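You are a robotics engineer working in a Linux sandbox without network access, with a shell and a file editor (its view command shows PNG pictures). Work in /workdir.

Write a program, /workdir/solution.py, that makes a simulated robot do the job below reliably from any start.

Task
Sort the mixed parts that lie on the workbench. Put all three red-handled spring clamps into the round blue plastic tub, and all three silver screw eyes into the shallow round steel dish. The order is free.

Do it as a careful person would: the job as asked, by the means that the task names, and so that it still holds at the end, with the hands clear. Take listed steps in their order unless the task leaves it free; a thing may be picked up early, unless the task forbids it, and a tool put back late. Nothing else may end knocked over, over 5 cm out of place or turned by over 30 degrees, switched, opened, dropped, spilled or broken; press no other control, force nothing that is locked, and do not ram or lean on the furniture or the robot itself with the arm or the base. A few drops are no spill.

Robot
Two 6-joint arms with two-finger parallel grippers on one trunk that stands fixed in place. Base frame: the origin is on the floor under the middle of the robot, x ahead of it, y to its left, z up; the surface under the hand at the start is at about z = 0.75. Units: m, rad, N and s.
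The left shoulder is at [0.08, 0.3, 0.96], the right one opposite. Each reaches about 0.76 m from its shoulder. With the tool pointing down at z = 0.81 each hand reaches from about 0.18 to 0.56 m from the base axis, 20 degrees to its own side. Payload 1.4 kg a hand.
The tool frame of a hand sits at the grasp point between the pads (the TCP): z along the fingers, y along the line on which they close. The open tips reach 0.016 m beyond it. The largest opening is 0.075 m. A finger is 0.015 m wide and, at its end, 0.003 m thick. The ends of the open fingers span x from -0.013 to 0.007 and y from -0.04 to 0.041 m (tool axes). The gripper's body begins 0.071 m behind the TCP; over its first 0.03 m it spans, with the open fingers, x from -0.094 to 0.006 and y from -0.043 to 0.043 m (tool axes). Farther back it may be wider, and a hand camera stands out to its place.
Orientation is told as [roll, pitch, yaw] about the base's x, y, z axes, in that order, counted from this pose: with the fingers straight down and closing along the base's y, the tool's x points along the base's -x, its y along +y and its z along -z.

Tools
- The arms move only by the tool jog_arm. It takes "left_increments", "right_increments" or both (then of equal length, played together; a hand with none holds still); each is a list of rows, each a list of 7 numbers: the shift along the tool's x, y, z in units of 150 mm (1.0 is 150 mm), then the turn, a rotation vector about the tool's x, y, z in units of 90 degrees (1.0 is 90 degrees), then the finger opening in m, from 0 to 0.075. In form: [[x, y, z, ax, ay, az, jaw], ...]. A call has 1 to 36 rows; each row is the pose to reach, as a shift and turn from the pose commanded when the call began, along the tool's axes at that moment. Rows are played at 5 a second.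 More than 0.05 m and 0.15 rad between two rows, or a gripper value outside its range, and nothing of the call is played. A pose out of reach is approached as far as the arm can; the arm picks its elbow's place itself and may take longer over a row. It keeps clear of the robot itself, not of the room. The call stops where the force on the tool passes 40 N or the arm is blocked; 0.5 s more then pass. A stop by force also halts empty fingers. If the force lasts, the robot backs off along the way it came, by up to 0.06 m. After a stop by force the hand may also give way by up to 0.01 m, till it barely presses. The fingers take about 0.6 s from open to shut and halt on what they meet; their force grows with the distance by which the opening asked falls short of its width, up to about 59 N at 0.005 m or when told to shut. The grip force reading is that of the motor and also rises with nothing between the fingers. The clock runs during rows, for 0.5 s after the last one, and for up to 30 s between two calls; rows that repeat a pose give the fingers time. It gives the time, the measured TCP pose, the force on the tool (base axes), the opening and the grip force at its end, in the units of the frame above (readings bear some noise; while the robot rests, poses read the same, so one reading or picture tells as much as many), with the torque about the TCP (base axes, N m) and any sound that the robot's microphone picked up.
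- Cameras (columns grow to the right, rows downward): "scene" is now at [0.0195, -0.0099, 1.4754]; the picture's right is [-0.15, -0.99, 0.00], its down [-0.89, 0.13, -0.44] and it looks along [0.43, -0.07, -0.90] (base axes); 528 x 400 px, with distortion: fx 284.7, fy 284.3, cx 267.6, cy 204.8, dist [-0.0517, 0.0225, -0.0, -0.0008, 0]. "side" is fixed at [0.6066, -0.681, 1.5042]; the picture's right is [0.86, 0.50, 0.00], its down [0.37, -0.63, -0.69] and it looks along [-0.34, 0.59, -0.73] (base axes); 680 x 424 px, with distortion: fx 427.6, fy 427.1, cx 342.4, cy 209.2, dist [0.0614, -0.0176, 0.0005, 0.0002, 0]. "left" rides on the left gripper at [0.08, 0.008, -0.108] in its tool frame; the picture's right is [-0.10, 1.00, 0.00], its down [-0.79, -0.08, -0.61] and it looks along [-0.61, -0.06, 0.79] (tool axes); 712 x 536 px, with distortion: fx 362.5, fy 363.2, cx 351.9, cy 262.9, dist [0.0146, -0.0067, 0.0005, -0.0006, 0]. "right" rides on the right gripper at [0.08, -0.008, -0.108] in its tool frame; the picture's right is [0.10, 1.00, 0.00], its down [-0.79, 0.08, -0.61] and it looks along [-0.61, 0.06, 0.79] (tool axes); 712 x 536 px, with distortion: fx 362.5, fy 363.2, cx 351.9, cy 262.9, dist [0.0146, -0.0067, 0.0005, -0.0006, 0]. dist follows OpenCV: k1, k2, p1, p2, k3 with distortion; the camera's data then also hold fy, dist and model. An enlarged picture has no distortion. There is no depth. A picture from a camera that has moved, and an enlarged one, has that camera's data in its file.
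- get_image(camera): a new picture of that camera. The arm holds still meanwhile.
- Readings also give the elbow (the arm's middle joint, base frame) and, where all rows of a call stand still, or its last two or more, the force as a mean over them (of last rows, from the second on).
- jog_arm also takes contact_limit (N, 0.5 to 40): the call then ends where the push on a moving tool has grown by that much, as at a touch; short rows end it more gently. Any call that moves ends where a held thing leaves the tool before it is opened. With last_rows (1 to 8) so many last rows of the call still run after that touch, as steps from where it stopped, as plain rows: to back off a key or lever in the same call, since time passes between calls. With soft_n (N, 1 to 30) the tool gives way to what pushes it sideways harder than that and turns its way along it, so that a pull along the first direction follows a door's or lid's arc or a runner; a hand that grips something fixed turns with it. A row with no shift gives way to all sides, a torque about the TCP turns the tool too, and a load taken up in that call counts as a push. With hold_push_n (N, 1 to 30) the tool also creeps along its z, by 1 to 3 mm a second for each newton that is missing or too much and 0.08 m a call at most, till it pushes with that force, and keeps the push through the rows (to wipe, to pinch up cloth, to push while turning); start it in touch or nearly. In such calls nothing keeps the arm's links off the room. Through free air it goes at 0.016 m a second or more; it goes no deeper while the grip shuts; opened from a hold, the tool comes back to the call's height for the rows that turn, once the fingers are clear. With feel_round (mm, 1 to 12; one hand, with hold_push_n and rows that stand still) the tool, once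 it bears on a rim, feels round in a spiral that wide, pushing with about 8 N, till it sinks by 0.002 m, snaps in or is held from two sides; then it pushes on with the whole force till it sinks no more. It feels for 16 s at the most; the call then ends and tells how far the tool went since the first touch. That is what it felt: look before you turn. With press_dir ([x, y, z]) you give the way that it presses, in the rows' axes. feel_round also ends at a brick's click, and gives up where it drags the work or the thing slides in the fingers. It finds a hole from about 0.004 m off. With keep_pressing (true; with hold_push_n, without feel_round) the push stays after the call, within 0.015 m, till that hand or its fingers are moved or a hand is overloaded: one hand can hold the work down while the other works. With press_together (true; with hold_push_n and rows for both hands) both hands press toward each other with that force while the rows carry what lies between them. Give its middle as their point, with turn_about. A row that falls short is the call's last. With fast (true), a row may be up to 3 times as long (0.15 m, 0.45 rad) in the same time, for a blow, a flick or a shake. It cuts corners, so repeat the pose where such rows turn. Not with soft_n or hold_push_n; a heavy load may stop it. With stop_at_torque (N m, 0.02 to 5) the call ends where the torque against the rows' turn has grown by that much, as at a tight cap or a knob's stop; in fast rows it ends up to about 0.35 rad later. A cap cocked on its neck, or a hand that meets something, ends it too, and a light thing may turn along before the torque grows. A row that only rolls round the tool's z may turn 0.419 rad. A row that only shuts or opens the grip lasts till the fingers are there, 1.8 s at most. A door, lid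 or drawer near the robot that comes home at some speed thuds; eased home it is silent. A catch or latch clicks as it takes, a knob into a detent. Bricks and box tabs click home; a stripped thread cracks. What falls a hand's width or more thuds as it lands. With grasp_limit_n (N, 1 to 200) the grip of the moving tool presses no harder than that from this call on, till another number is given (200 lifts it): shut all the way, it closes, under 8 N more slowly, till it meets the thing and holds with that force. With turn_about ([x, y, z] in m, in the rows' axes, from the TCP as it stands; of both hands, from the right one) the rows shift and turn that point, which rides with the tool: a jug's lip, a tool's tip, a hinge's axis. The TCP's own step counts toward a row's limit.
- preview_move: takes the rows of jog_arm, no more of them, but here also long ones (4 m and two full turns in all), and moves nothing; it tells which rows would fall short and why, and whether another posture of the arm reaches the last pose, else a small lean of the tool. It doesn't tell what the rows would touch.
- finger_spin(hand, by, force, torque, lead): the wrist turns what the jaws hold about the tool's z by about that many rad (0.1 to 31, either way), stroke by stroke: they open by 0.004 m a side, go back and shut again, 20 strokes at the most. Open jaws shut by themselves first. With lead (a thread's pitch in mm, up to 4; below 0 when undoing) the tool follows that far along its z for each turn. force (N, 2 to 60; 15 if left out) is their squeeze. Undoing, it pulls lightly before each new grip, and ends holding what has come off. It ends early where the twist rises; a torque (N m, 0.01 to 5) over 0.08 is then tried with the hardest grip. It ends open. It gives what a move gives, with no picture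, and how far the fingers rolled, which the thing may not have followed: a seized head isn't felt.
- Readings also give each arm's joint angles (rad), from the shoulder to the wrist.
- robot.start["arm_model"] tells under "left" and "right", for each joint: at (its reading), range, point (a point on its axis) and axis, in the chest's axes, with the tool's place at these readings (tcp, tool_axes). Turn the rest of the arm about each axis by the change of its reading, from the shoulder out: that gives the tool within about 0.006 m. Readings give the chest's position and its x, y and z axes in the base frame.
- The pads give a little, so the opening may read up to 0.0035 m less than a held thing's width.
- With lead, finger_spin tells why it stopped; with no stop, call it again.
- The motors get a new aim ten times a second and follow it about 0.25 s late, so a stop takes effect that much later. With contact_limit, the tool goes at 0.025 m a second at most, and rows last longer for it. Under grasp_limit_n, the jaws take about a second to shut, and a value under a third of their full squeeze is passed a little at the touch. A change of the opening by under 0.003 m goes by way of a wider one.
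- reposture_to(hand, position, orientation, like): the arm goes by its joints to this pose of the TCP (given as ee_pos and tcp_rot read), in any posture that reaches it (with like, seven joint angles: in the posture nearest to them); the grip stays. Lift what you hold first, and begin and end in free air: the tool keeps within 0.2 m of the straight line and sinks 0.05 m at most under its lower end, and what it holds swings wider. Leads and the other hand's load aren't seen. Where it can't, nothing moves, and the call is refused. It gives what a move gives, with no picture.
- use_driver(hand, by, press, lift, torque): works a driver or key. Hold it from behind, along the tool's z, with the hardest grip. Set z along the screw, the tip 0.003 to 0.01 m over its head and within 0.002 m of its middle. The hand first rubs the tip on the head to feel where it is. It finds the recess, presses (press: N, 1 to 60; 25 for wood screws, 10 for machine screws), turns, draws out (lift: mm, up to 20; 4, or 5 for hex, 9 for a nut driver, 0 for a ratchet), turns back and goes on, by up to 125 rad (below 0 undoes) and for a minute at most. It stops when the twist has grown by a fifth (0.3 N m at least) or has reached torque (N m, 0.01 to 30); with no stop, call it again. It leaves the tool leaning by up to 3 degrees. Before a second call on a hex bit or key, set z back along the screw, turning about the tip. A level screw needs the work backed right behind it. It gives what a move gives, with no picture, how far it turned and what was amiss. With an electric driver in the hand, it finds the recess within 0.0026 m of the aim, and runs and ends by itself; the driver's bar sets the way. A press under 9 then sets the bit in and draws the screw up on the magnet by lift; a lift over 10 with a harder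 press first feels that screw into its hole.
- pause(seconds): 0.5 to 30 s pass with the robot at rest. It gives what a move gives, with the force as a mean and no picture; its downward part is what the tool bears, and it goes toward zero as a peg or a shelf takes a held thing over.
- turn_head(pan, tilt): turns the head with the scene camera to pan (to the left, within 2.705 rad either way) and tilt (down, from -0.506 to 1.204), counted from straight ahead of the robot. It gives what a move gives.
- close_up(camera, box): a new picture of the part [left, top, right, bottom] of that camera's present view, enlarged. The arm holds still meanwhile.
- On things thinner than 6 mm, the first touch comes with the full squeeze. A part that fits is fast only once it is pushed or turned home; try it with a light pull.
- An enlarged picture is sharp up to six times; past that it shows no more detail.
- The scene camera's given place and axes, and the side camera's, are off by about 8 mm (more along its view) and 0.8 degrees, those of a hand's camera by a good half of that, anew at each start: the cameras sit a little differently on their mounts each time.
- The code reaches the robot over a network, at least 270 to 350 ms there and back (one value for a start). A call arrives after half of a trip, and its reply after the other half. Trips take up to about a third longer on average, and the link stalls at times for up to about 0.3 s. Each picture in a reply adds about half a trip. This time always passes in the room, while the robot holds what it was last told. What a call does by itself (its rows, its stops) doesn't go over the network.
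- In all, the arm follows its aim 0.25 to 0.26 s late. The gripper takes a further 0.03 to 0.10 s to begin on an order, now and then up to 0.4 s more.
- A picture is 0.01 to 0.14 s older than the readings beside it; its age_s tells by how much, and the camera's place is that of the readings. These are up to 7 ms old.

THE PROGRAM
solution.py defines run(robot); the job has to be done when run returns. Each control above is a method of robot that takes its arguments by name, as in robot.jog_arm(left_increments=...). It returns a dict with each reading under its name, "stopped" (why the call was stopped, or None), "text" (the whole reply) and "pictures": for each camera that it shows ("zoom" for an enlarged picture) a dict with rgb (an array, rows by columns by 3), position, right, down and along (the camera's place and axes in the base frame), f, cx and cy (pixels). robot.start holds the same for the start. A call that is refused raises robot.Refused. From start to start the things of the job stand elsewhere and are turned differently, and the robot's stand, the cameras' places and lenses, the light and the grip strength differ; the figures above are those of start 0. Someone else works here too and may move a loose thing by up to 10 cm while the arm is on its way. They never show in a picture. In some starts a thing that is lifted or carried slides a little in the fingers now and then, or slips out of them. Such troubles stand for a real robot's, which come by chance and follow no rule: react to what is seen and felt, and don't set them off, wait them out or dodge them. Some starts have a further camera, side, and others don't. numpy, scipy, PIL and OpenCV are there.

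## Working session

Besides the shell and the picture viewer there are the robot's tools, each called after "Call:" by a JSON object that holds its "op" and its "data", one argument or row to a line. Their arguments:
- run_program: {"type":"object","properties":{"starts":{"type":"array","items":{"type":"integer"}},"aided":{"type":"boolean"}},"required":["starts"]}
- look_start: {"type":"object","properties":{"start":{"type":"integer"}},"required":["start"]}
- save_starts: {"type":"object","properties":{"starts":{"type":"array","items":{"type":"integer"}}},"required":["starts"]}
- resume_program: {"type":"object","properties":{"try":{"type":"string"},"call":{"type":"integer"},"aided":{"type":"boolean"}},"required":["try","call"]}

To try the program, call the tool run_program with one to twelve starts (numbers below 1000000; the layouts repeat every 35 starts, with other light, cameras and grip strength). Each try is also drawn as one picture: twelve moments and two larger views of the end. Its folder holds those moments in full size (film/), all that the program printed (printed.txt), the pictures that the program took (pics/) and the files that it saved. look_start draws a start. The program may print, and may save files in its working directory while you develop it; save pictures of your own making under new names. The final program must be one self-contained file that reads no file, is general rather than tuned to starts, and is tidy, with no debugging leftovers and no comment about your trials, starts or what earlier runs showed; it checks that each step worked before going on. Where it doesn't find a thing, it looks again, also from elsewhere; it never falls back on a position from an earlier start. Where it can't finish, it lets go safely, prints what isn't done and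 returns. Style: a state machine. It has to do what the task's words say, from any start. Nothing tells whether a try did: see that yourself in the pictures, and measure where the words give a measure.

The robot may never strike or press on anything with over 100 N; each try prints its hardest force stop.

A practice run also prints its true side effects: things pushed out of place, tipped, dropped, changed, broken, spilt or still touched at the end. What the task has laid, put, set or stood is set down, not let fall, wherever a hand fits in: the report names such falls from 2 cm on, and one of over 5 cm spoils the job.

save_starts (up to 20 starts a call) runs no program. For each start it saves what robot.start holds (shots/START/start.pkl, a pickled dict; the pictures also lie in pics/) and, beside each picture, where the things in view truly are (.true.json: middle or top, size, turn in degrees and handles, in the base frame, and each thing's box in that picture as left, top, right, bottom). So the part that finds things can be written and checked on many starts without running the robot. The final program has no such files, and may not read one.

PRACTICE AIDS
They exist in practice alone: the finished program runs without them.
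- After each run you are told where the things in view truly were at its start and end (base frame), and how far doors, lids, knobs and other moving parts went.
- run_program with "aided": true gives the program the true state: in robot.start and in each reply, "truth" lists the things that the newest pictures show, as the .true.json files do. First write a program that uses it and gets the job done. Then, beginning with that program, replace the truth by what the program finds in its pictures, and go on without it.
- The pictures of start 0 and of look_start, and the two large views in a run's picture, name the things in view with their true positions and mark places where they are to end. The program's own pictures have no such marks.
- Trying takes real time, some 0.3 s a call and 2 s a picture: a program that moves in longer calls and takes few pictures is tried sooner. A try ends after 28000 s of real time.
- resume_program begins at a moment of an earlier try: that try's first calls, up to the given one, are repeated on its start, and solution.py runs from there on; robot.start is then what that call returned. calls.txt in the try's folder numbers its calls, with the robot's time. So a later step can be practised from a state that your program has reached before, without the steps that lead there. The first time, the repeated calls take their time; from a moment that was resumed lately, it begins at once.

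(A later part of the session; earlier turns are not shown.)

```bash
cd /workdir && cat src/10_head.py src/20_vision.py
```

```text
"""Sorts the spring clamps into the round blue tub and the screw eyes into the steel dish.

The head camera maps the bench. The hand cameras, calibrated on the fingertips, guide the last
centimetres of each grasp and each set-down. A state machine checks every step and surveys the
bench again whenever something is not as expected. Units: m, rad, N; base frame unless noted.
"""
import enum
import functools
import itertools
from dataclasses import dataclass, replace

import cv2
import numpy as np
from scipy import ndimage
from scipy.optimize import least_squares, minimize
from scipy.spatial import cKDTree
from scipy.spatial.transform import Rotation

BENCH_Z = 0.75
FOAM_Z = BENCH_Z + 0.04
TRAVEL_Z = BENCH_Z + 0.125
WORK_AREA = ((0.18, 0.74), (-0.70, 0.60))
PARTS_OF_A_KIND = 3


def polyline(corners, step=0.002):
    """Evenly spaced points along a line through the corners."""
    corners = np.asarray(corners, float)
    run = np.r_[0, np.cumsum(np.linalg.norm(np.diff(corners, axis=0), axis=1))]
    at = np.linspace(0, run[-1], max(2, round(run[-1] / step) + 1))
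    return np.column_stack([np.interp(at, run, column) for column in corners.T])


def heading(angle):
    return np.stack([np.cos(angle), np.sin(angle)], axis=-1)


def wrap(angle):
    return (angle + np.pi) % (2 * np.pi) - np.pi


def distance(a, b):
    return np.linalg.norm(a - b, axis=-1)


def turned(points, angle):
    c, s = np.cos(angle), np.sin(angle)
    return points @ np.array([[c, s], [-s, c]])


def at_height(xy, z):
    xy = np.asarray(xy, float)
    return np.concatenate([xy, np.broadcast_to(z, xy.shape[:-1])[..., None]], axis=-1)


def rotation(vector):
    return Rotation.from_rotvec(vector).as_matrix()


def rotation_vector(matrix):
    return Rotation.from_matrix(matrix).as_rotvec()


# ----------------------------------------------------------------------------------------------
# The things of the job
# ----------------------------------------------------------------------------------------------

@dataclass(frozen=True)
class Vessel:
    name: str
    radius: float           # outside, at the rim
    rim_z: float
    mouth_radius: float     # inside, at the rim
    floor_radius: float
    floor_z: float

    def outline(self, xy):
        ring = heading(np.linspace(0, 2 * np.pi, 48))
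        return np.vstack([at_height(xy + self.radius * ring, self.rim_z),
                          at_height(xy + (self.floor_radius + 0.005) * ring, BENCH_Z)])


TUB = Vessel("tub", 0.0565, BENCH_Z + 0.085, 0.051, 0.041, BENCH_Z + 0.003)
DISH = Vessel("dish", 0.075, BENCH_Z + 0.042, 0.071, 0.056, BENCH_Z + 0.013)


@dataclass(frozen=True, eq=False)
class Shape:
    """A part at rest, in its own frame: x along it, z up from what it lies on."""
    strokes: list           # runs of points (x, y, z) on its coloured or shiny surface
    gaps: np.ndarray        # points (x, y) close by where the bench shows
    height: float
    grip_x: float           # where the fingers take it


def clamp_shape():
    """Flat on its side: an A with red handles and tips, the pivot at the origin."""
    strokes = []
    for side in (1, -1):
        handle = polyline([(-0.0232, 0.0128 * side), (-0.0053, 0.0083 * side)])
        strokes.append(np.vstack([at_height(handle, z) for z in (0.004, 0.0075, 0.011)]))
    tips = polyline([(0.014, 0.003), (0.021, 0.0015), (0.021, -0.0015), (0.014, -0.003)])
    strokes.append(np.vstack([at_height(tips, z) for z in (0.007, 0.0105)]))
    gaps = [(-0.024, 0), (0.003, 0), (0.006, 0), (0.034, 0), (-0.036, 0.015), (-0.036, -0.015),
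            (0.008, 0.016), (0.008, -0.016), (-0.012, 0.024), (-0.012, -0.024)]
    return Shape(strokes, np.array(gaps), 0.012, -0.003)


def upright_clamp_shape():
    """Resting on one of its two levers, with the other one above it."""
    def band(start, end):
        line = polyline([start, end])
        return np.vstack([np.insert(line, 1, y, axis=1) for y in (-0.004, 0, 0.004)])

    strokes = [band((-0.018, 0.026), (-0.002, 0.0175)), band((0.015, 0.008), (0.021, 0.004))]
    gaps = [(0.036, 0), (0.006, 0.017), (0.006, -0.017), (0.02, 0.014), (0.02, -0.014)]
    return Shape(strokes, np.array(gaps), 0.029, 0.0)


def eye_shape():
    """A drop-shaped ring with the threaded shank along +x."""
    ring = np.array([-0.0245, 0]) + 0.0123 * heading(np.radians(np.linspace(60, 300, 25)))
    neck = (0.0015, 0)
    lines = [[neck, *ring[:5]], ring[4:21], [*ring[20:], neck], [neck, (0.02, 0)],
             [(0.02, 0), (0.037, 0)]]
    gaps = [(-0.026, 0), (-0.022, 0), (-0.046, 0), (-0.025, 0.021), (-0.025, -0.021),
            (0.047, 0)] + [(x, y) for x in (0.01, 0.02, 0.03) for y in (0.008, -0.008)]
    return Shape([at_height(polyline(line), 0.004) for line in lines], np.array(gaps), 0.008, 0.012)


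@dataclass(frozen=True, eq=False)
class Kind:
    name: str
    vessel: Vessel
    shapes: tuple           # the usual way of lying comes first
    scores: tuple           # of a match that is worth a closer look, and of a sure one
    openings: tuple         # of the fingers as they come down on it
    snug_opening: float     # just clear of it
    usual_width: float      # between the shut fingers
    held_widths: tuple      # the least and the most that a good grip reads
    lanes: tuple            # sideways places in the vessel for the first, second and third


CLAMP = Kind("spring clamp", TUB, (clamp_shape(), upright_clamp_shape()), (0.3, 0.5),
             (0.05, 0.04, 0.033), 0.027, 0.017, (0.008, 0.024), (0, 0, 0))
EYE = Kind("screw eye", DISH, (eye_shape(),), (0.5, 0.8),
           (0.036, 0.026, 0.018), 0.014, 0.005, (0.0025, 0.009), (0.018, -0.018, 0))
KINDS = (CLAMP, EYE)


@dataclass(frozen=True, eq=False)
class Part:
    kind: Kind
    shape: Shape
    xy: np.ndarray
    yaw: float
    z: float                # height of what it lies on
    score: float = 1.0

    @property
    def grip(self):
        return self.xy + self.shape.grip_x * heading(self.yaw)

    @property
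    def points(self):
        return self.place(np.vstack(self.shape.strokes))

    def place(self, points):
        """Points of its shape in the base frame."""
        return at_height(self.xy + turned(points[:, :2], self.yaw), self.z + points[:, 2])


# ----------------------------------------------------------------------------------------------
# Finding things in pictures
# ----------------------------------------------------------------------------------------------

def grid(area, step):
    """Cell centres of a level area ((x from, to), (y from, to)); rows run along x."""
    return np.stack(np.meshgrid(*(np.arange(*span, step) for span in area), indexing="ij"), -1)


def around(xy, reach):
    return tuple((value - reach, value + reach) for value in xy)


def disc(radius):
    size = 2 * round(radius) + 1
    return cv2.getStructuringElement(cv2.MORPH_ELLIPSE, (size, size))


class Camera:
    """The geometry of one picture."""

    def __init__(self, picture):
        self.origin = np.array(picture["position"], float)
        self.axes = np.column_stack([picture[name] for name in ("right", "down", "along")])
        self.focal = np.array([picture["f"], picture.get("fy", picture["f"])])
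        self.centre = np.array([picture["cx"], picture["cy"]])
        self.dist = np.array(picture.get("dist", np.zeros(5)), float)
        self.size = np.array(picture["rgb"].shape[1::-1])

    def pixels(self, points):
        local = (np.asarray(points) - self.origin) @ self.axes
        xy = np.clip(local[..., :2] / np.maximum(local[..., 2:], 1e-3), -1.6, 1.6)
        if self.dist.any():
            k1, k2, p1, p2 = self.dist[:4]
            r2 = (xy ** 2).sum(-1, keepdims=True)
            xy = (xy * (1 + k1 * r2 + k2 * r2 ** 2) + 2 * xy.prod(-1, keepdims=True) * [p1, p2]
                  + (r2 + 2 * xy ** 2) * [p2, p1])
        return xy * self.focal + self.centre

    def followed(self, points, z):
        """Where (x, y) the lines of sight through these points cross the height z."""
        sights = points - self.origin
        return self.origin[:2] + sights[..., :2] * (z - self.origin[2]) / sights[..., 2:]

    def rays(self, pixels):
        """Directions, in the camera's own axes, in which these pixels look."""
        xy = (np.asarray(pixels, float) - self.centre) / self.focal
        xy = cv2.undistortPoints(xy.reshape(-1, 1, 2), np.eye(3), self.dist).reshape(-1, 2)
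        return at_height(xy, 1.0)


class View(Camera):
    """A picture with colour measures relative to the bench's wood."""

    def __init__(self, picture):
        super().__init__(picture)
        rgb = cv2.GaussianBlur(picture["rgb"].astype(np.float32), (0, 0), 0.7)
        red, green, blue = cv2.split(rgb)
        self.light = red
        self.saturation = (red - blue) / (red + 6)
        wood = (self.saturation > 0.45) & (red > 45) & (green > 0.45 * red) & (green < 0.9 * red)
        level, hue = 140.0, 0.9
        if wood.sum() > 500:
            level = float(np.median(red[wood]))
            hue = float(np.percentile((red - green)[wood] / np.maximum(green - blue, 1)[wood], 65))
        # Warmth is high on wood and foam, in shade or sheen, and about zero on anything grey.
        self.warmth = (red - blue) / np.sqrt((red + 6) * level)
        # Redness is zero on wood and on grey, high on the handles and negative on the foam.
        self.redness = (red - green - hue * (green - blue)) / (red + 0.15 * level)
        self.hidden = np.array(picture.get("blank", np.zeros(red.shape)), np.uint8)

    def sample(self, layer, points):
        """The layer's values where these points appear; NaN where they are out of sight."""
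        uv = self.pixels(points).astype(np.float32)
        flat = uv if uv.ndim == 3 else uv.reshape(1, -1, 2)
        values = cv2.remap(layer, flat, None, cv2.INTER_LINEAR, borderValue=np.nan)
        values[cv2.remap(self.hidden, flat, None, cv2.INTER_NEAREST) > 0] = np.nan
        return values.reshape(uv.shape[:-1])

    def hide(self, points, margin=0):
        """Marks the outline of a convex body as not to be looked at."""
        hull = cv2.convexHull(self.pixels(points).round().astype(np.int32))
        cv2.fillConvexPoly(self.hidden, hull, 1)
        if margin:
            cv2.polylines(self.hidden, [hull], True, 1, 2 * margin)


def joined_picture(tiles):
    """Joins pictures taken from one place into one that looks straight down on the bench."""
    step = 0.001
    cells = at_height(grid(WORK_AREA, step), BENCH_Z)
    total, weights = 0, 0
    for tile in tiles:
        camera = Camera(tile)
        uv = camera.pixels(cells).astype(np.float32)
        weight = np.clip(np.minimum(uv, camera.size - 1 - uv).min(-1, keepdims=True) - 1, 0, 30)
        total = total + weight * cv2.remap(tile["rgb"], uv, None, cv2.INTER_CUBIC)
        weights = weights + weight
    cy, cx, _ = (camera.origin - cells[0, 0]) / step
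    return {"rgb": total / np.maximum(weights, 1e-6), "blank": weights[..., 0] == 0,
            "position": camera.origin, "right": (0, 1, 0), "down": (1, 0, 0), "along": (0, 0, -1),
            "f": (camera.origin[2] - BENCH_Z) / step, "cx": cx, "cy": cy}


def part_evidence(view, kind, cells, step):
    """A top view that is near 1 on thin red things (clamps) or thin grey things (eyes)."""
    layer = view.sample(view.redness if kind is CLAMP else view.warmth, cells)
    unseen = np.isnan(layer)
    layer[unseen] = 0
    if kind is CLAMP:
        ground = cv2.morphologyEx(cv2.GaussianBlur(layer, (0, 0), 0.002 / step), cv2.MORPH_OPEN,
                                  disc(0.016 / step))
        evidence = (layer - np.maximum(ground, -0.03) - 0.08) / 0.22
    else:
        ground = cv2.morphologyEx(layer, cv2.MORPH_CLOSE, disc(0.007 / step))
        evidence = ((ground - layer) / np.maximum(ground, 0.3) - 0.1) / 0.55
    evidence = np.clip(evidence, 0, 1.2)
    evidence[unseen] = 0
    return evidence


def find_parts(view, kind, area, z=BENCH_Z):
    """The parts of one kind that lie in the area at height z, best match first."""
    step = 0.001
    plane = z + kind.shapes[0].height / 2
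    corner = np.array([area[0][0], area[1][0]])
    evidence = part_evidence(view, kind, at_height(grid(area, step), plane), step)
    coarse, fine = (cv2.GaussianBlur(evidence, (0, 0), sigma) for sigma in (1.8, 0.8))

    def scores(layer, part, shifts):
        def read(points):
            """Mean evidence for points of the part, followed along the sight to the plane."""
            xy = view.followed(part.place(points), plane) - corner
            cells = np.float32(xy[:, ::-1] / step) + np.float32(shifts[:, None, ::-1] / step)
            return cv2.remap(layer, cells, None, cv2.INTER_LINEAR).mean(1)

        strokes = np.array([read(stroke) for stroke in part.shape.strokes])
        gaps = read(at_height(part.shape.gaps, plane - z))
        return 0.6 * strokes.mean(0) + 0.4 * strokes.min(0) - gaps

    def best_match(shape, seed):
        shifts = grid(around((0, 0), 0.0301), 0.003).reshape(-1, 2)
        yaws = np.radians(np.arange(0, 360, 8))
        table = np.array([scores(coarse, Part(kind, shape, seed, yaw, z), shifts) for yaw in yaws])
        row, column = np.unravel_index(table.argmax(), table.shape)
        start = np.r_[seed + shifts[column], yaws[row]]
        simplex = start + np.vstack([np.zeros(3), np.diag([0.002, 0.002, 0.07])])
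        fit = minimize(lambda p: -scores(fine, Part(kind, shape, p[:2], p[2], z), np.zeros((1, 2)))[0],
                       start, method="Nelder-Mead",
                       options={"initial_simplex": simplex, "xatol": 1e-3, "fatol": 2e-3})
        return Part(kind, shape, fit.x[:2], wrap(fit.x[2]), z, -fit.fun)

    mass = cv2.GaussianBlur(np.where(evidence > 0.35, evidence, 0), (0, 0), 0.01 / step)
    peaks = np.argwhere((mass == ndimage.maximum_filter(mass, 15)) & (mass > 0.045))
    matches = []
    for cell in sorted(peaks, key=lambda cell: -mass[tuple(cell)])[:14]:
        seed = corner + cell * step
        usual, *others = kind.shapes
        match = best_match(usual, seed)
        if match.score < 0.6:
            match = max([match] + [best_match(shape, seed) for shape in others],
                        key=lambda part: part.score - 0.1 * (part.shape is not usual))
        matches.append(match)
    return distinct([part for part in matches if part.score > kind.scores[0]])


def distinct(parts):
    """Keeps the best of any matches that claim the same piece."""
    kept = []
    for part in sorted(parts, key=lambda part: -part.score):
        shared = [np.mean(distance(part.points[:, None, :2], other.points[:, :2]).min(1) < 0.004)
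                  for other in kept]
        if max(shared, default=0) < 0.3:
            kept.append(part)
    return kept


def rim_edge(view, vessel, centre, search):
    """Points on the outer edge of a rim that is expected about this centre (x, y, z)."""
    step = 0.0004
    radii = vessel.radius + np.arange(-search - 0.005, search + 0.005, step)
    spokes = heading(np.linspace(0, 2 * np.pi, 120, endpoint=False))
    points = centre + at_height(spokes[:, None] * radii[:, None], 0)
    profiles = view.sample(view.saturation if vessel is TUB else view.warmth, points)
    slopes = ndimage.gaussian_filter1d(profiles, 0.0006 / step, axis=1, order=1) / step
    edge = []
    for spoke, profile, slope in zip(points, profiles, slopes):
        if np.isnan(slope).any():
            continue
        first, last = 5, len(radii) - 5
        if vessel is TUB:
            # The lip is bluer than anything beside it; its edge is the first rise outside it.
            first = ndimage.uniform_filter1d(profile, 7)[:last].argmin()
            last = first + round(0.007 / step)
        index = first + slope[first:last].argmax()
        if slope[index] > 35:
            edge.append(spoke[index])
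    return np.reshape(edge, (-1, 3))


def fit_rim(view, vessel, xy):
    """The centre (x, y, z) of the vessel's rim near xy, or None if it isn't there."""
    def misfit(centre):
        return distance(view.followed(edge, centre[2]), centre[:2]) - vessel.radius

    centre = np.r_[xy, vessel.rim_z]
    for search in (0.010, 0.004):
        edge = rim_edge(view, vessel, centre, search)
        if len(edge) < 40:
            return None
        centre = least_squares(
            lambda c: np.r_[misfit(c) / 0.001, (c[2] - vessel.rim_z) / 0.005],
            centre, loss="cauchy", x_scale=0.001).x
    on_rim = edge[np.abs(misfit(centre)) < 0.002]
    if len(on_rim) < max(40, 0.6 * len(edge)):
        return None
    lip, wall = (view.sample(view.saturation, centre + (on_rim - centre) * share)
                 for share in (0.96, 0.75))
    blueness = np.median(np.nan_to_num(wall - lip))
    right_colour = blueness > 0.09 if vessel is TUB else blueness < 0.06
    right_size = abs(centre[2] - vessel.rim_z) < 0.012 + 0.06 * (view.origin[2] - vessel.rim_z)
    return centre if right_colour and right_size else None


def find_vessel(view, vessel, area):
    """Looks for a grey disc of the vessel's size, with a blue lip if it is the tub."""
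    step = 0.002
    margin = vessel.radius + 0.02
    cells = grid([(low - margin, high + margin) for low, high in area], step)
    points = at_height(cells, vessel.rim_z)
    grey = np.nan_to_num(np.clip((0.3 - view.sample(view.warmth, points)) / 0.12, -1, 1))
    radius = np.linalg.norm(grid(around((0, 0), margin), step) + step / 2, axis=-1)
    inside = (radius < vessel.radius - 0.003) & (radius > vessel.radius * 0.6)
    outside = (radius > vessel.radius + 0.003) & (radius < vessel.radius + 0.016)
    kernel = (inside / inside.sum() - outside / outside.sum()).astype(np.float32)
    match = cv2.filter2D(grey, -1, kernel, borderType=cv2.BORDER_CONSTANT)
    peaks = np.argwhere((match == ndimage.maximum_filter(match, 21)) & (match > 0.5))
    for cell in sorted(peaks, key=lambda cell: -match[tuple(cell)])[:4]:
        centre = fit_rim(view, vessel, cells[tuple(cell)])
        if centre is not None:
            return centre
    return None
```

```bash
cd /workdir && cat src/30_mount.py src/40_arm.py src/50_scene.py
```

```text
def find_fingertip(view, expected, side):
    """The pixel at the point of the dark wedge near the expected pixel, or None."""
    inside = [(0, 4), (1, 8), (2, 13), (4, 20)]
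    outside = [(-3, -4), (0, -4), (3, -4), (10, 3), (13, 8), (17, 14), (-9, 4), (-11, 10), (-13, 18)]
    reach = 34
    u, v = expected.round().astype(int)

    def probes(offsets):
        return np.array([view.light[v + dv - reach:v + dv + reach,
                                    u + side * du - reach:u + side * du + reach]
                         for du, dv in offsets]) + 5

    dark, bright = probes(inside).max(0), probes(outside).min(0)
    row, column = np.unravel_index((bright / dark).argmax(), dark.shape)
    if bright[row, column] < 1.6 * dark[row, column]:
        return None
    level = (bright[row, column] + dark[row, column]) / 2 - 5
    u, v, zoom = u + column - reach, v + row - reach, 4
    patch = cv2.resize(view.light[v - 8:v + 12, u - 12:u + 12], None, fx=zoom, fy=zoom,
                       interpolation=cv2.INTER_CUBIC)
    labels, _ = ndimage.label(patch < level)
    rows, columns = np.nonzero((labels == labels[12 * zoom, 12 * zoom]) & (labels > 0))
    if len(rows) == 0 or rows.min() == 0:
        return None
    point = np.array([columns[rows < rows.min() + 2.5 * zoom].mean(), rows.min() - 0.5])
    return (point + 0.5) / zoom - 0.5 + (u - 12, v - 8)


class CameraMount:
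    """Where a hand camera really sits, learnt from where it sees the fingertips."""

    def __init__(self, view, pose):
        axes = tool_axes(pose)
        self.origin, self.axes = (view.origin - pose[:3]) @ axes, axes.T @ view.axes
        self.shift, self.turn = np.zeros(3), np.eye(3)
        self.sightings = []

    def hand_pose(self, view):
        """The hand's pose as it was read when the picture was taken."""
        axes = view.axes @ self.axes.T
        return pose_of(view.origin - axes @ (self.origin + [0, 0, TIP_BEYOND_TCP]), axes)

    def learn(self, view, pose, opening):
        for side in (-1, 1):
            tip = np.array([[0.006, side * (opening / 2 + 0.0012), 0]])
            pixel = find_fingertip(view, view.pixels(carried(tip, pose))[0], side)
            if pixel is not None:
                self.sightings.append((tip[0] - self.origin, view.rays(pixel)[0, :2]))
        if not self.sightings:
            return
        tips, seen = map(np.array, zip(*self.sightings))

        def misfit(p):
            local = (tips - p[:3]) @ rotation(p[3:]) @ self.axes
            return np.r_[(local[:, :2] / local[:, 2:] - seen).ravel() / 0.002, p / 0.008]

        fit = least_squares(misfit, np.zeros(6), loss="soft_l1", x_scale=0.001)
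        self.shift, self.turn = fit.x[:3], rotation(fit.x[3:])

    def correct(self, view, pose):
        axes = tool_axes(pose)
        view.origin = view.origin + axes @ self.shift
        view.axes = axes @ self.turn @ axes.T @ view.axes


# ----------------------------------------------------------------------------------------------
# The arms. A pose is (x, y, z, yaw, tilt, lean) of the point between the fingertips: tilt swings
# the tips forward along the hand's heading, and lean swings them sideways.
# ----------------------------------------------------------------------------------------------

TOOL_DOWN = np.diag([-1.0, 1.0, -1.0])
TIP_BEYOND_TCP = 0.016
FULLY_OPEN = 0.075


def tool_axes(poses):
    angles = np.asarray(poses)[..., [3, 5, 4]] * [1, 1, -1]
    return Rotation.from_euler("ZXY", angles).as_matrix() @ TOOL_DOWN


def pose_of(tcp, axes):
    yaw, lean, pitch = Rotation.from_matrix(axes @ TOOL_DOWN).as_euler("ZXY")
    return np.r_[tcp + TIP_BEYOND_TCP * axes[:, 2], yaw, -pitch, lean]


def tcp_of(pose):
    return pose[:3] - TIP_BEYOND_TCP * tool_axes(pose)[:, 2]


def raised(poses, height):
    return poses + np.array([0, 0, height, 0, 0, 0])


def with_z(poses, z):
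    return poses * (1, 1, 0, 1, 1, 1) + (0, 0, z, 0, 0, 0)


def drawn_back(poses, z):
    """The poses moved back along the fingers until the tips are at height z."""
    along = tool_axes(poses)[..., 2]
    shift = along * (z - poses[..., 2:3]) / along[..., 2:]
    return poses + np.concatenate([shift, 0 * shift], axis=-1)


def path(waypoints, step, turn=0.12):
    """Poses after the first waypoint, no farther apart than the step and the turn."""
    poses = []
    for start, end in zip(waypoints, waypoints[1:]):
        change = end - start
        count = max(np.linalg.norm(change[:3]) / step, np.abs(change[3:]).sum() / turn, 1)
        poses.extend(np.linspace(start, end, int(np.ceil(count)) + 1)[1:])
    return np.array(poses)


def box(xs, ys, zs):
    return np.array(list(itertools.product(xs, ys, zs)))


def hand_bodies(opening):
    """Convex pieces of the gripper and its camera, in tool axes from the fingertips."""
    sections = [(0, -0.003, 0.003), (-0.024, -0.022, 0.009), (-0.059, -0.050, 0.024),
                (-0.068, -0.090, 0.024), (-0.079, -0.090, 0.024)]
    bodies = []
    for side in (1, -1):
        levels = [box((0.006, rear), side * (opening / 2 + np.array([0, thickness])), [z])
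                  for z, rear, thickness in sections]
        bodies += [np.vstack(pair) for pair in zip(levels, levels[1:])]
    return bodies + [box((0.008, -0.094), (-0.034, 0.034), (-0.07, -0.084)),
                     box((0.008, -0.094), (-0.044, 0.044), (-0.084, -0.12)),
                     box((-0.01, -0.078), (-0.034, 0.034), (-0.12, -0.19)),
                     box((0.068, 0.104), (-0.022, 0.022), (-0.118, -0.15))]


@functools.cache
def hand_cloud(opening):
    """Points all over the hand, in tool axes from the fingertips."""
    points = np.vstack([polyline(pair, 0.009) for body in hand_bodies(opening)
                        for pair in itertools.combinations(body, 2)])
    corners = np.vstack(hand_bodies(opening))
    cells = np.round(points / np.where(points[:, 2:] > -0.03, 0.005, 0.018))
    return np.unique(np.vstack([corners, points[np.unique(cells, axis=0, return_index=True)[1]]]),
                     axis=0)


def carried(cloud, poses):
    """Points given in tool axes from the fingertips, in the base frame for each pose."""
    return poses[..., None, :3] + cloud @ np.swapaxes(tool_axes(poses), -1, -2)


class Kinematics:
    def __init__(self, start, hand):
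        model = start["arm_model"][hand]
        real = np.linalg.norm(model["axis"], axis=1) > 0.5
        chest, origin = np.array(start["chest axes"]), np.array(start["chest position"])
        self.rest = np.array(model["at"])[real]
        self.limits = np.array(model["range"])[real] + [0.06, -0.06]
        self.limits[-1] += [0.15, -0.15]
        self.points = np.array(model["point"])[real] @ chest + origin
        self.axes = np.array(model["axis"])[real] @ chest
        self.tool = (np.array(model["tool_axes"]) @ chest).T
        self.tip = np.array(model["tcp"]) @ chest + origin + TIP_BEYOND_TCP * self.tool[:, 2]
        self.base = self.points[0, :2]

    def bearing(self, xy):
        """The direction in which the arm points to reach xy."""
        offset = xy - self.base
        return np.arctan2(offset[..., 1], offset[..., 0])

    def forward(self, angles):
        turn, shift = np.tile(np.eye(3), (len(angles), 1, 1)), 0
        pivots, axes = [], []
        for point, axis, change in zip(self.points, self.axes, (angles - self.rest).T):
            pivots.append(turn @ point + shift)
            axes.append(turn @ axis)
            turn = turn @ rotation(change[:, None] * axis)
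            shift = pivots[-1] - turn @ point
        return turn @ self.tip + shift, turn @ self.tool, np.stack(pivots, 1), np.stack(axes, 1)

    def reaches(self, poses):
        """Which of the poses the arm can take with some joint travel to spare."""
        angles = np.tile(self.rest, (len(poses), 1))
        angles[:, 0] = self.bearing(poses[:, :2])
        angles[:, -1] = angles[:, 0] - poses[:, 3]
        wanted = tool_axes(poses)
        for _ in range(20):
            angles = np.clip(angles, *self.limits.T)
            tip, tool, pivots, axes = self.forward(angles)
            error = np.c_[poses[:, :3] - tip, 0.2 * rotation_vector(wanted @ tool.swapaxes(1, 2))]
            slopes = np.concatenate([np.cross(axes, tip[:, None] - pivots), 0.2 * axes], axis=2)
            change = np.linalg.solve(slopes @ slopes.swapaxes(1, 2) + 1e-4 * np.eye(6),
                                     slopes @ error[..., None])[..., 0]
            angles = angles + change / np.maximum(1, np.abs(change).max(1, keepdims=True) / 0.4)
        return np.linalg.norm(error, axis=1) < 0.001


class Stopped(Exception):
    """A move ended short of its goal."""


class Arm:
    """One arm with its gripper and camera. `pose` is measured and `aim` is commanded."""

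    def __init__(self, robot, hand):
        self.robot, self.hand = robot, hand
        side = 1 if hand == "left" else -1
        self.parking = np.array([0.13, 0.55 * side, 0.98, 1.3 * side, 0, 0])
        self.home = np.array([0.32, 0.30 * side, 0.94, 0, 0.1, 0])
        self.standby = np.array([0.39, 0.32 * side, 0.89, 0, 0.1, 0])   # over the bench
        self.parked = False
        self.kinematics = Kinematics(robot.start, hand)
        self.height_error = 0.0     # by how much the readings lie above the bench's frame
        self.opening = FULLY_OPEN
        self.read(robot.start)
        self.aim = self.pose
        view = View(robot.start["pictures"][hand])
        self.mount = CameraMount(view, self.pose)
        self.mount.learn(view, self.pose, self.width)

    @property
    def holds(self):
        return self.opening == 0 and self.width > 0.002

    def read(self, reply):
        axes = Rotation.from_euler("xyz", reply[f"{self.hand}_tcp_rot"]).as_matrix() @ TOOL_DOWN
        pose = pose_of(np.array(reply[f"{self.hand}_ee_pos"]), axes)
        self.pose = raised(pose, -self.height_error)
        self.width = reply[f"{self.hand}_gripper_width"]

    def correct_height(self, error):
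        """Takes in that something of known height was met this much higher than expected."""
        self.height_error += error
        self.pose, self.aim = raised(self.pose, -error), raised(self.aim, -error)

    def rows(self, poses):
        axes, tcp = tool_axes(self.aim), tcp_of(self.aim)
        rows = [[*(tcp_of(pose) - tcp) @ axes / 0.15,
                 *rotation_vector(axes.T @ tool_axes(pose)) / (np.pi / 2), self.opening]
                for pose in poses]
        return {f"{self.hand}_increments": np.array(rows).tolist()}

    def can_follow(self, *waypoints):
        rows = self.rows(path([self.aim, *waypoints], 0.06, 0.5))
        return f"{self.hand} hand would fall short" not in self.robot.preview_move(**rows)

    def jog(self, poses, **options):
        reply = self.robot.jog_arm(**self.rows(poses), **options)
        self.read(reply)
        # A call that is cut short leaves the robot's own aim about where the hand has got to.
        cut_short = reply["stopped"] or any("out of reach" in key for key in reply)
        self.aim = self.pose if cut_short else poses[-1]
        if reply["stopped"]:
            raise Stopped(reply["stopped"].split(";")[0])

    def move(self, *waypoints, step=0.03):
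        poses = path([self.aim, *waypoints], step)
        for first in range(0, len(poses), 30):
            piece = poses[first:first + 30]
            self.jog(piece)
            miss = np.abs(self.pose - piece[-1])
            if miss[:3].max() > 0.03 or miss[3:].max() > 0.15:
                raise Stopped("the hand fell short of its goal")

    def sink_to(self, goal):
        """Comes down slowly, allowing for the lag that the last descent has shown."""
        aim = goal + self.aim - self.pose
        self.move(with_z(aim, self.aim[2]), aim, step=0.006)

    def touch_down(self, z):
        """Lets the hand sink until it bears on something; tells how far above z that is."""
        rows = int(np.clip((self.pose[2] - z + 0.025) / 0.003, 6, 30))
        self.jog([self.aim] * rows, hold_push_n=4, press_dir=(-tool_axes(self.aim)[2]).tolist())
        self.aim = with_z(self.aim, self.pose[2] - 0.01)    # the soft joints give by about this
        return self.pose[2] - z

    def set_fingers(self, opening):
        self.opening = opening
        self.jog([self.aim] * 2)

    def rise(self):
        if self.aim[2] < TRAVEL_Z - 0.005:
            self.move(raised(self.aim, 0.005), with_z(self.aim, TRAVEL_Z + 0.005), step=0.02)

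    def park(self):
        """Takes the arm out of the head camera's view."""
        if not self.parked:
            self.rise()
            self.move(self.home)
            self.swing_to(self.parking)
            self.parked = True

    def unpark(self):
        if self.parked:
            self.parked = False
            self.swing_to(self.home)

    def swing_to(self, pose):
        """Goes by the joints, which is only for free air."""
        angles = Rotation.from_matrix(tool_axes(pose) @ TOOL_DOWN).as_euler("xyz")
        tcp = tcp_of(raised(pose, self.height_error))
        reply = self.robot.reposture_to(hand=self.hand, position=tcp.tolist(),
                                        orientation=angles.tolist())
        self.read(reply)
        self.aim = self.pose if reply["stopped"] else pose

    def look(self):
        """A picture from the hand's camera, with the hand itself marked as hidden."""
        view = View(self.robot.get_image(camera=self.hand)["pictures"][self.hand])
        view.origin[2] -= self.height_error
        self.pose = self.mount.hand_pose(view)
        if self.width > 0.03:
            self.mount.learn(view, self.pose, self.width)
        self.mount.correct(view, self.pose)
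        for body in hand_bodies(self.width)[:-1]:
            view.hide(carried(body, self.pose), 2)
        return view


# ----------------------------------------------------------------------------------------------
# What is known of the bench, and where the hand has room
# ----------------------------------------------------------------------------------------------

MAP_STEP = 0.003
POST_SIDE_Y = -0.3      # fixtures to the right of this may be tall; trays and foam are low


def signed_distances(mask):
    if not mask.any():
        return np.ones(mask.shape)
    return (ndimage.distance_transform_edt(~mask) - ndimage.distance_transform_edt(mask)) * MAP_STEP


def gap_to_block(side, above):
    """Distance to a block from a point that lies this far beside it and above it."""
    return np.where((side > 0) & (above > 0), np.hypot(side, above), np.maximum(side, above))


class Scene:
    """The vessels, the loose parts and the fixtures, mapped from the head camera's top view."""

    def __init__(self, view, vessels):
        self.vessels = dict(vessels)
        self.corner = np.array([span[0] for span in WORK_AREA])
        self.find_vessels(view, WORK_AREA)
        self.map_fixtures(view)
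        self.parts = self.find_loose_parts(view, WORK_AREA)

    def find_vessels(self, view, area, vessels=(TUB, DISH)):
        for vessel in vessels:
            centre = find_vessel(view, vessel, area)
            if centre is not None:
                self.vessels[vessel] = view.followed(centre, vessel.rim_z)

    def vessel_moved(self, view, area):
        """Whether the view shows a vessel in the area well away from its place on the map."""
        seen = ((find_vessel(view, vessel, area), xy) for vessel, xy in self.vessels.items())
        return any(centre is not None and distance(centre[:2], xy) > 0.03 for centre, xy in seen)

    def map_fixtures(self, view):
        cells = grid(WORK_AREA, MAP_STEP)
        unmarked = view.hidden.copy()
        for vessel, xy in self.vessels.items():
            view.hide(vessel.outline(xy), 8)
        warmth = view.sample(view.warmth, at_height(cells, BENCH_Z))
        redness = view.sample(cv2.GaussianBlur(view.redness, (0, 0), 2), at_height(cells, FOAM_Z))
        view.hidden = unmarked

        wood = ndimage.binary_opening(warmth > 0.35, disc(3))
        front_rows = ndimage.grey_opening(np.where(wood.any(0), wood.argmax(0), len(wood)), 71)
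        behind_front_edge = np.arange(len(wood))[:, None] >= front_rows
        grey = ndimage.binary_opening((warmth < 0.27) & behind_front_edge, disc(3))
        blobs, _ = ndimage.label(grey)
        fixtures = np.isin(blobs, blobs[cells[..., 0] > WORK_AREA[0][1] - 0.05]) & grey
        tall = fixtures & (cells[..., 1] < POST_SIDE_Y)
        for rows in range(1, round(0.035 / MAP_STEP) + 1):
            tall &= np.roll(fixtures, rows, axis=0)

        foam = np.zeros(grey.shape, np.uint8)
        yellow = ndimage.binary_opening((redness < -0.11) & behind_front_edge, disc(3))
        blobs, count = ndimage.label(yellow & ~fixtures)
        for label in range(1, count + 1):
            if (blobs == label).sum() * MAP_STEP ** 2 > 0.001:
                foam[blobs == label] = 1
        if foam.any():
            cv2.fillConvexPoly(foam, cv2.convexHull(cv2.findNonZero(foam)), 1)

        self.to_foam = signed_distances(foam > 0)
        self.to_fixtures = signed_distances(fixtures)
        self.to_tall = signed_distances(tall)
        self.to_edge = signed_distances(~behind_front_edge)

    def lookup(self, layer, xy):
        cell = np.round((xy - self.corner) / MAP_STEP).astype(int)
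        return layer[np.clip(cell[..., 0], 0, layer.shape[0] - 1),
                     np.clip(cell[..., 1], 0, layer.shape[1] - 1)]

    def find_loose_parts(self, view, area):
        """All parts in the area that aren't in their own vessel, each on what it lies on."""
        def at_level(part, z):
            return replace(part, xy=view.followed(at_height(part.xy, part.z), z), z=z)

        parts = []
        for kind in KINDS:
            if kind.vessel in self.vessels:
                view.hide(kind.vessel.outline(self.vessels[kind.vessel]), 3)
            for part in find_parts(view, kind, area):
                in_dish, on_foam = at_level(part, DISH.floor_z), at_level(part, FOAM_Z)
                if DISH in self.vessels and distance(in_dish.xy, self.vessels[DISH]) < 0.06:
                    parts.append(in_dish)
                elif self.lookup(self.to_foam, on_foam.xy) < -0.005:
                    parts.append(on_foam)
                elif min(self.lookup(self.to_fixtures, part.xy),
                         self.lookup(self.to_edge, part.xy)) > -0.003:
                    parts.append(part)
        return parts

    def shift(self, offset):
        """Moves the whole map, to bring it in line with what a hand's camera sees."""
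        self.corner = self.corner + offset
        self.vessels = {vessel: xy + offset for vessel, xy in self.vessels.items()}
        self.parts = [replace(part, xy=part.xy + offset) for part in self.parts]

    def vessel_at(self, xy):
        return next((vessel for vessel, centre in self.vessels.items()
                     if distance(xy, centre) < vessel.floor_radius + 0.004), None)

    def room(self, poses, cloud, floor_z=BENCH_Z, inside=None):
        """For each pose, the least gap between the cloud's points and anything but parts."""
        points = carried(cloud, poses)
        xy, z = points[..., :2], points[..., 2]
        from_tips = np.linalg.norm(cloud, axis=1)
        gaps = [np.where(from_tips > 0.07, z - floor_z, 1),
                gap_to_block(xy[..., 0] - 0.155, z - 0.865),    # the robot's own body
                self.lookup(self.to_tall, xy) - 0.01]
        if floor_z < FOAM_Z:
            gaps.append(gap_to_block(self.lookup(np.minimum(self.to_foam, self.to_fixtures), xy),
                                     z - FOAM_Z))
        for vessel, centre in self.vessels.items():
            radius = distance(xy, centre)
            side = radius - vessel.radius
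            if vessel is inside:
                wall = np.interp(z, (vessel.floor_z, vessel.rim_z),
                                 (vessel.floor_radius, vessel.mouth_radius))
                side = np.where(side > 0.025, side, wall - radius)
            gaps.append(gap_to_block(side, z - vessel.rim_z))
        # The hand's true direction is a few degrees off, which counts more away from the tips.
        return (np.min(gaps, axis=0) - 0.04 * from_tips).min(-1)

    def wrist_room(self, arm, poses):
        """The gap between tall fixtures and the wrist's motor, which juts out from the arm."""
        wrist = carried(np.array([[-0.044, 0, -0.18]]), poses)[..., 0, :2]
        motor = wrist + 0.08 * heading(arm.kinematics.bearing(wrist))
        return self.lookup(self.to_tall, motor) - 0.05

    def room_by_parts(self, poses, cloud):
        """For each pose, the least gap between the cloud's low points and any loose part."""
        if not self.parts:
            return np.ones(len(poses))
        tree = cKDTree(np.vstack([part.points for part in self.parts]))
        gaps, _ = tree.query(carried(cloud[cloud[:, 2] > -0.04], poses), distance_upper_bound=0.03)
        return np.minimum(gaps.min(-1), 0.03) - 0.003
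```

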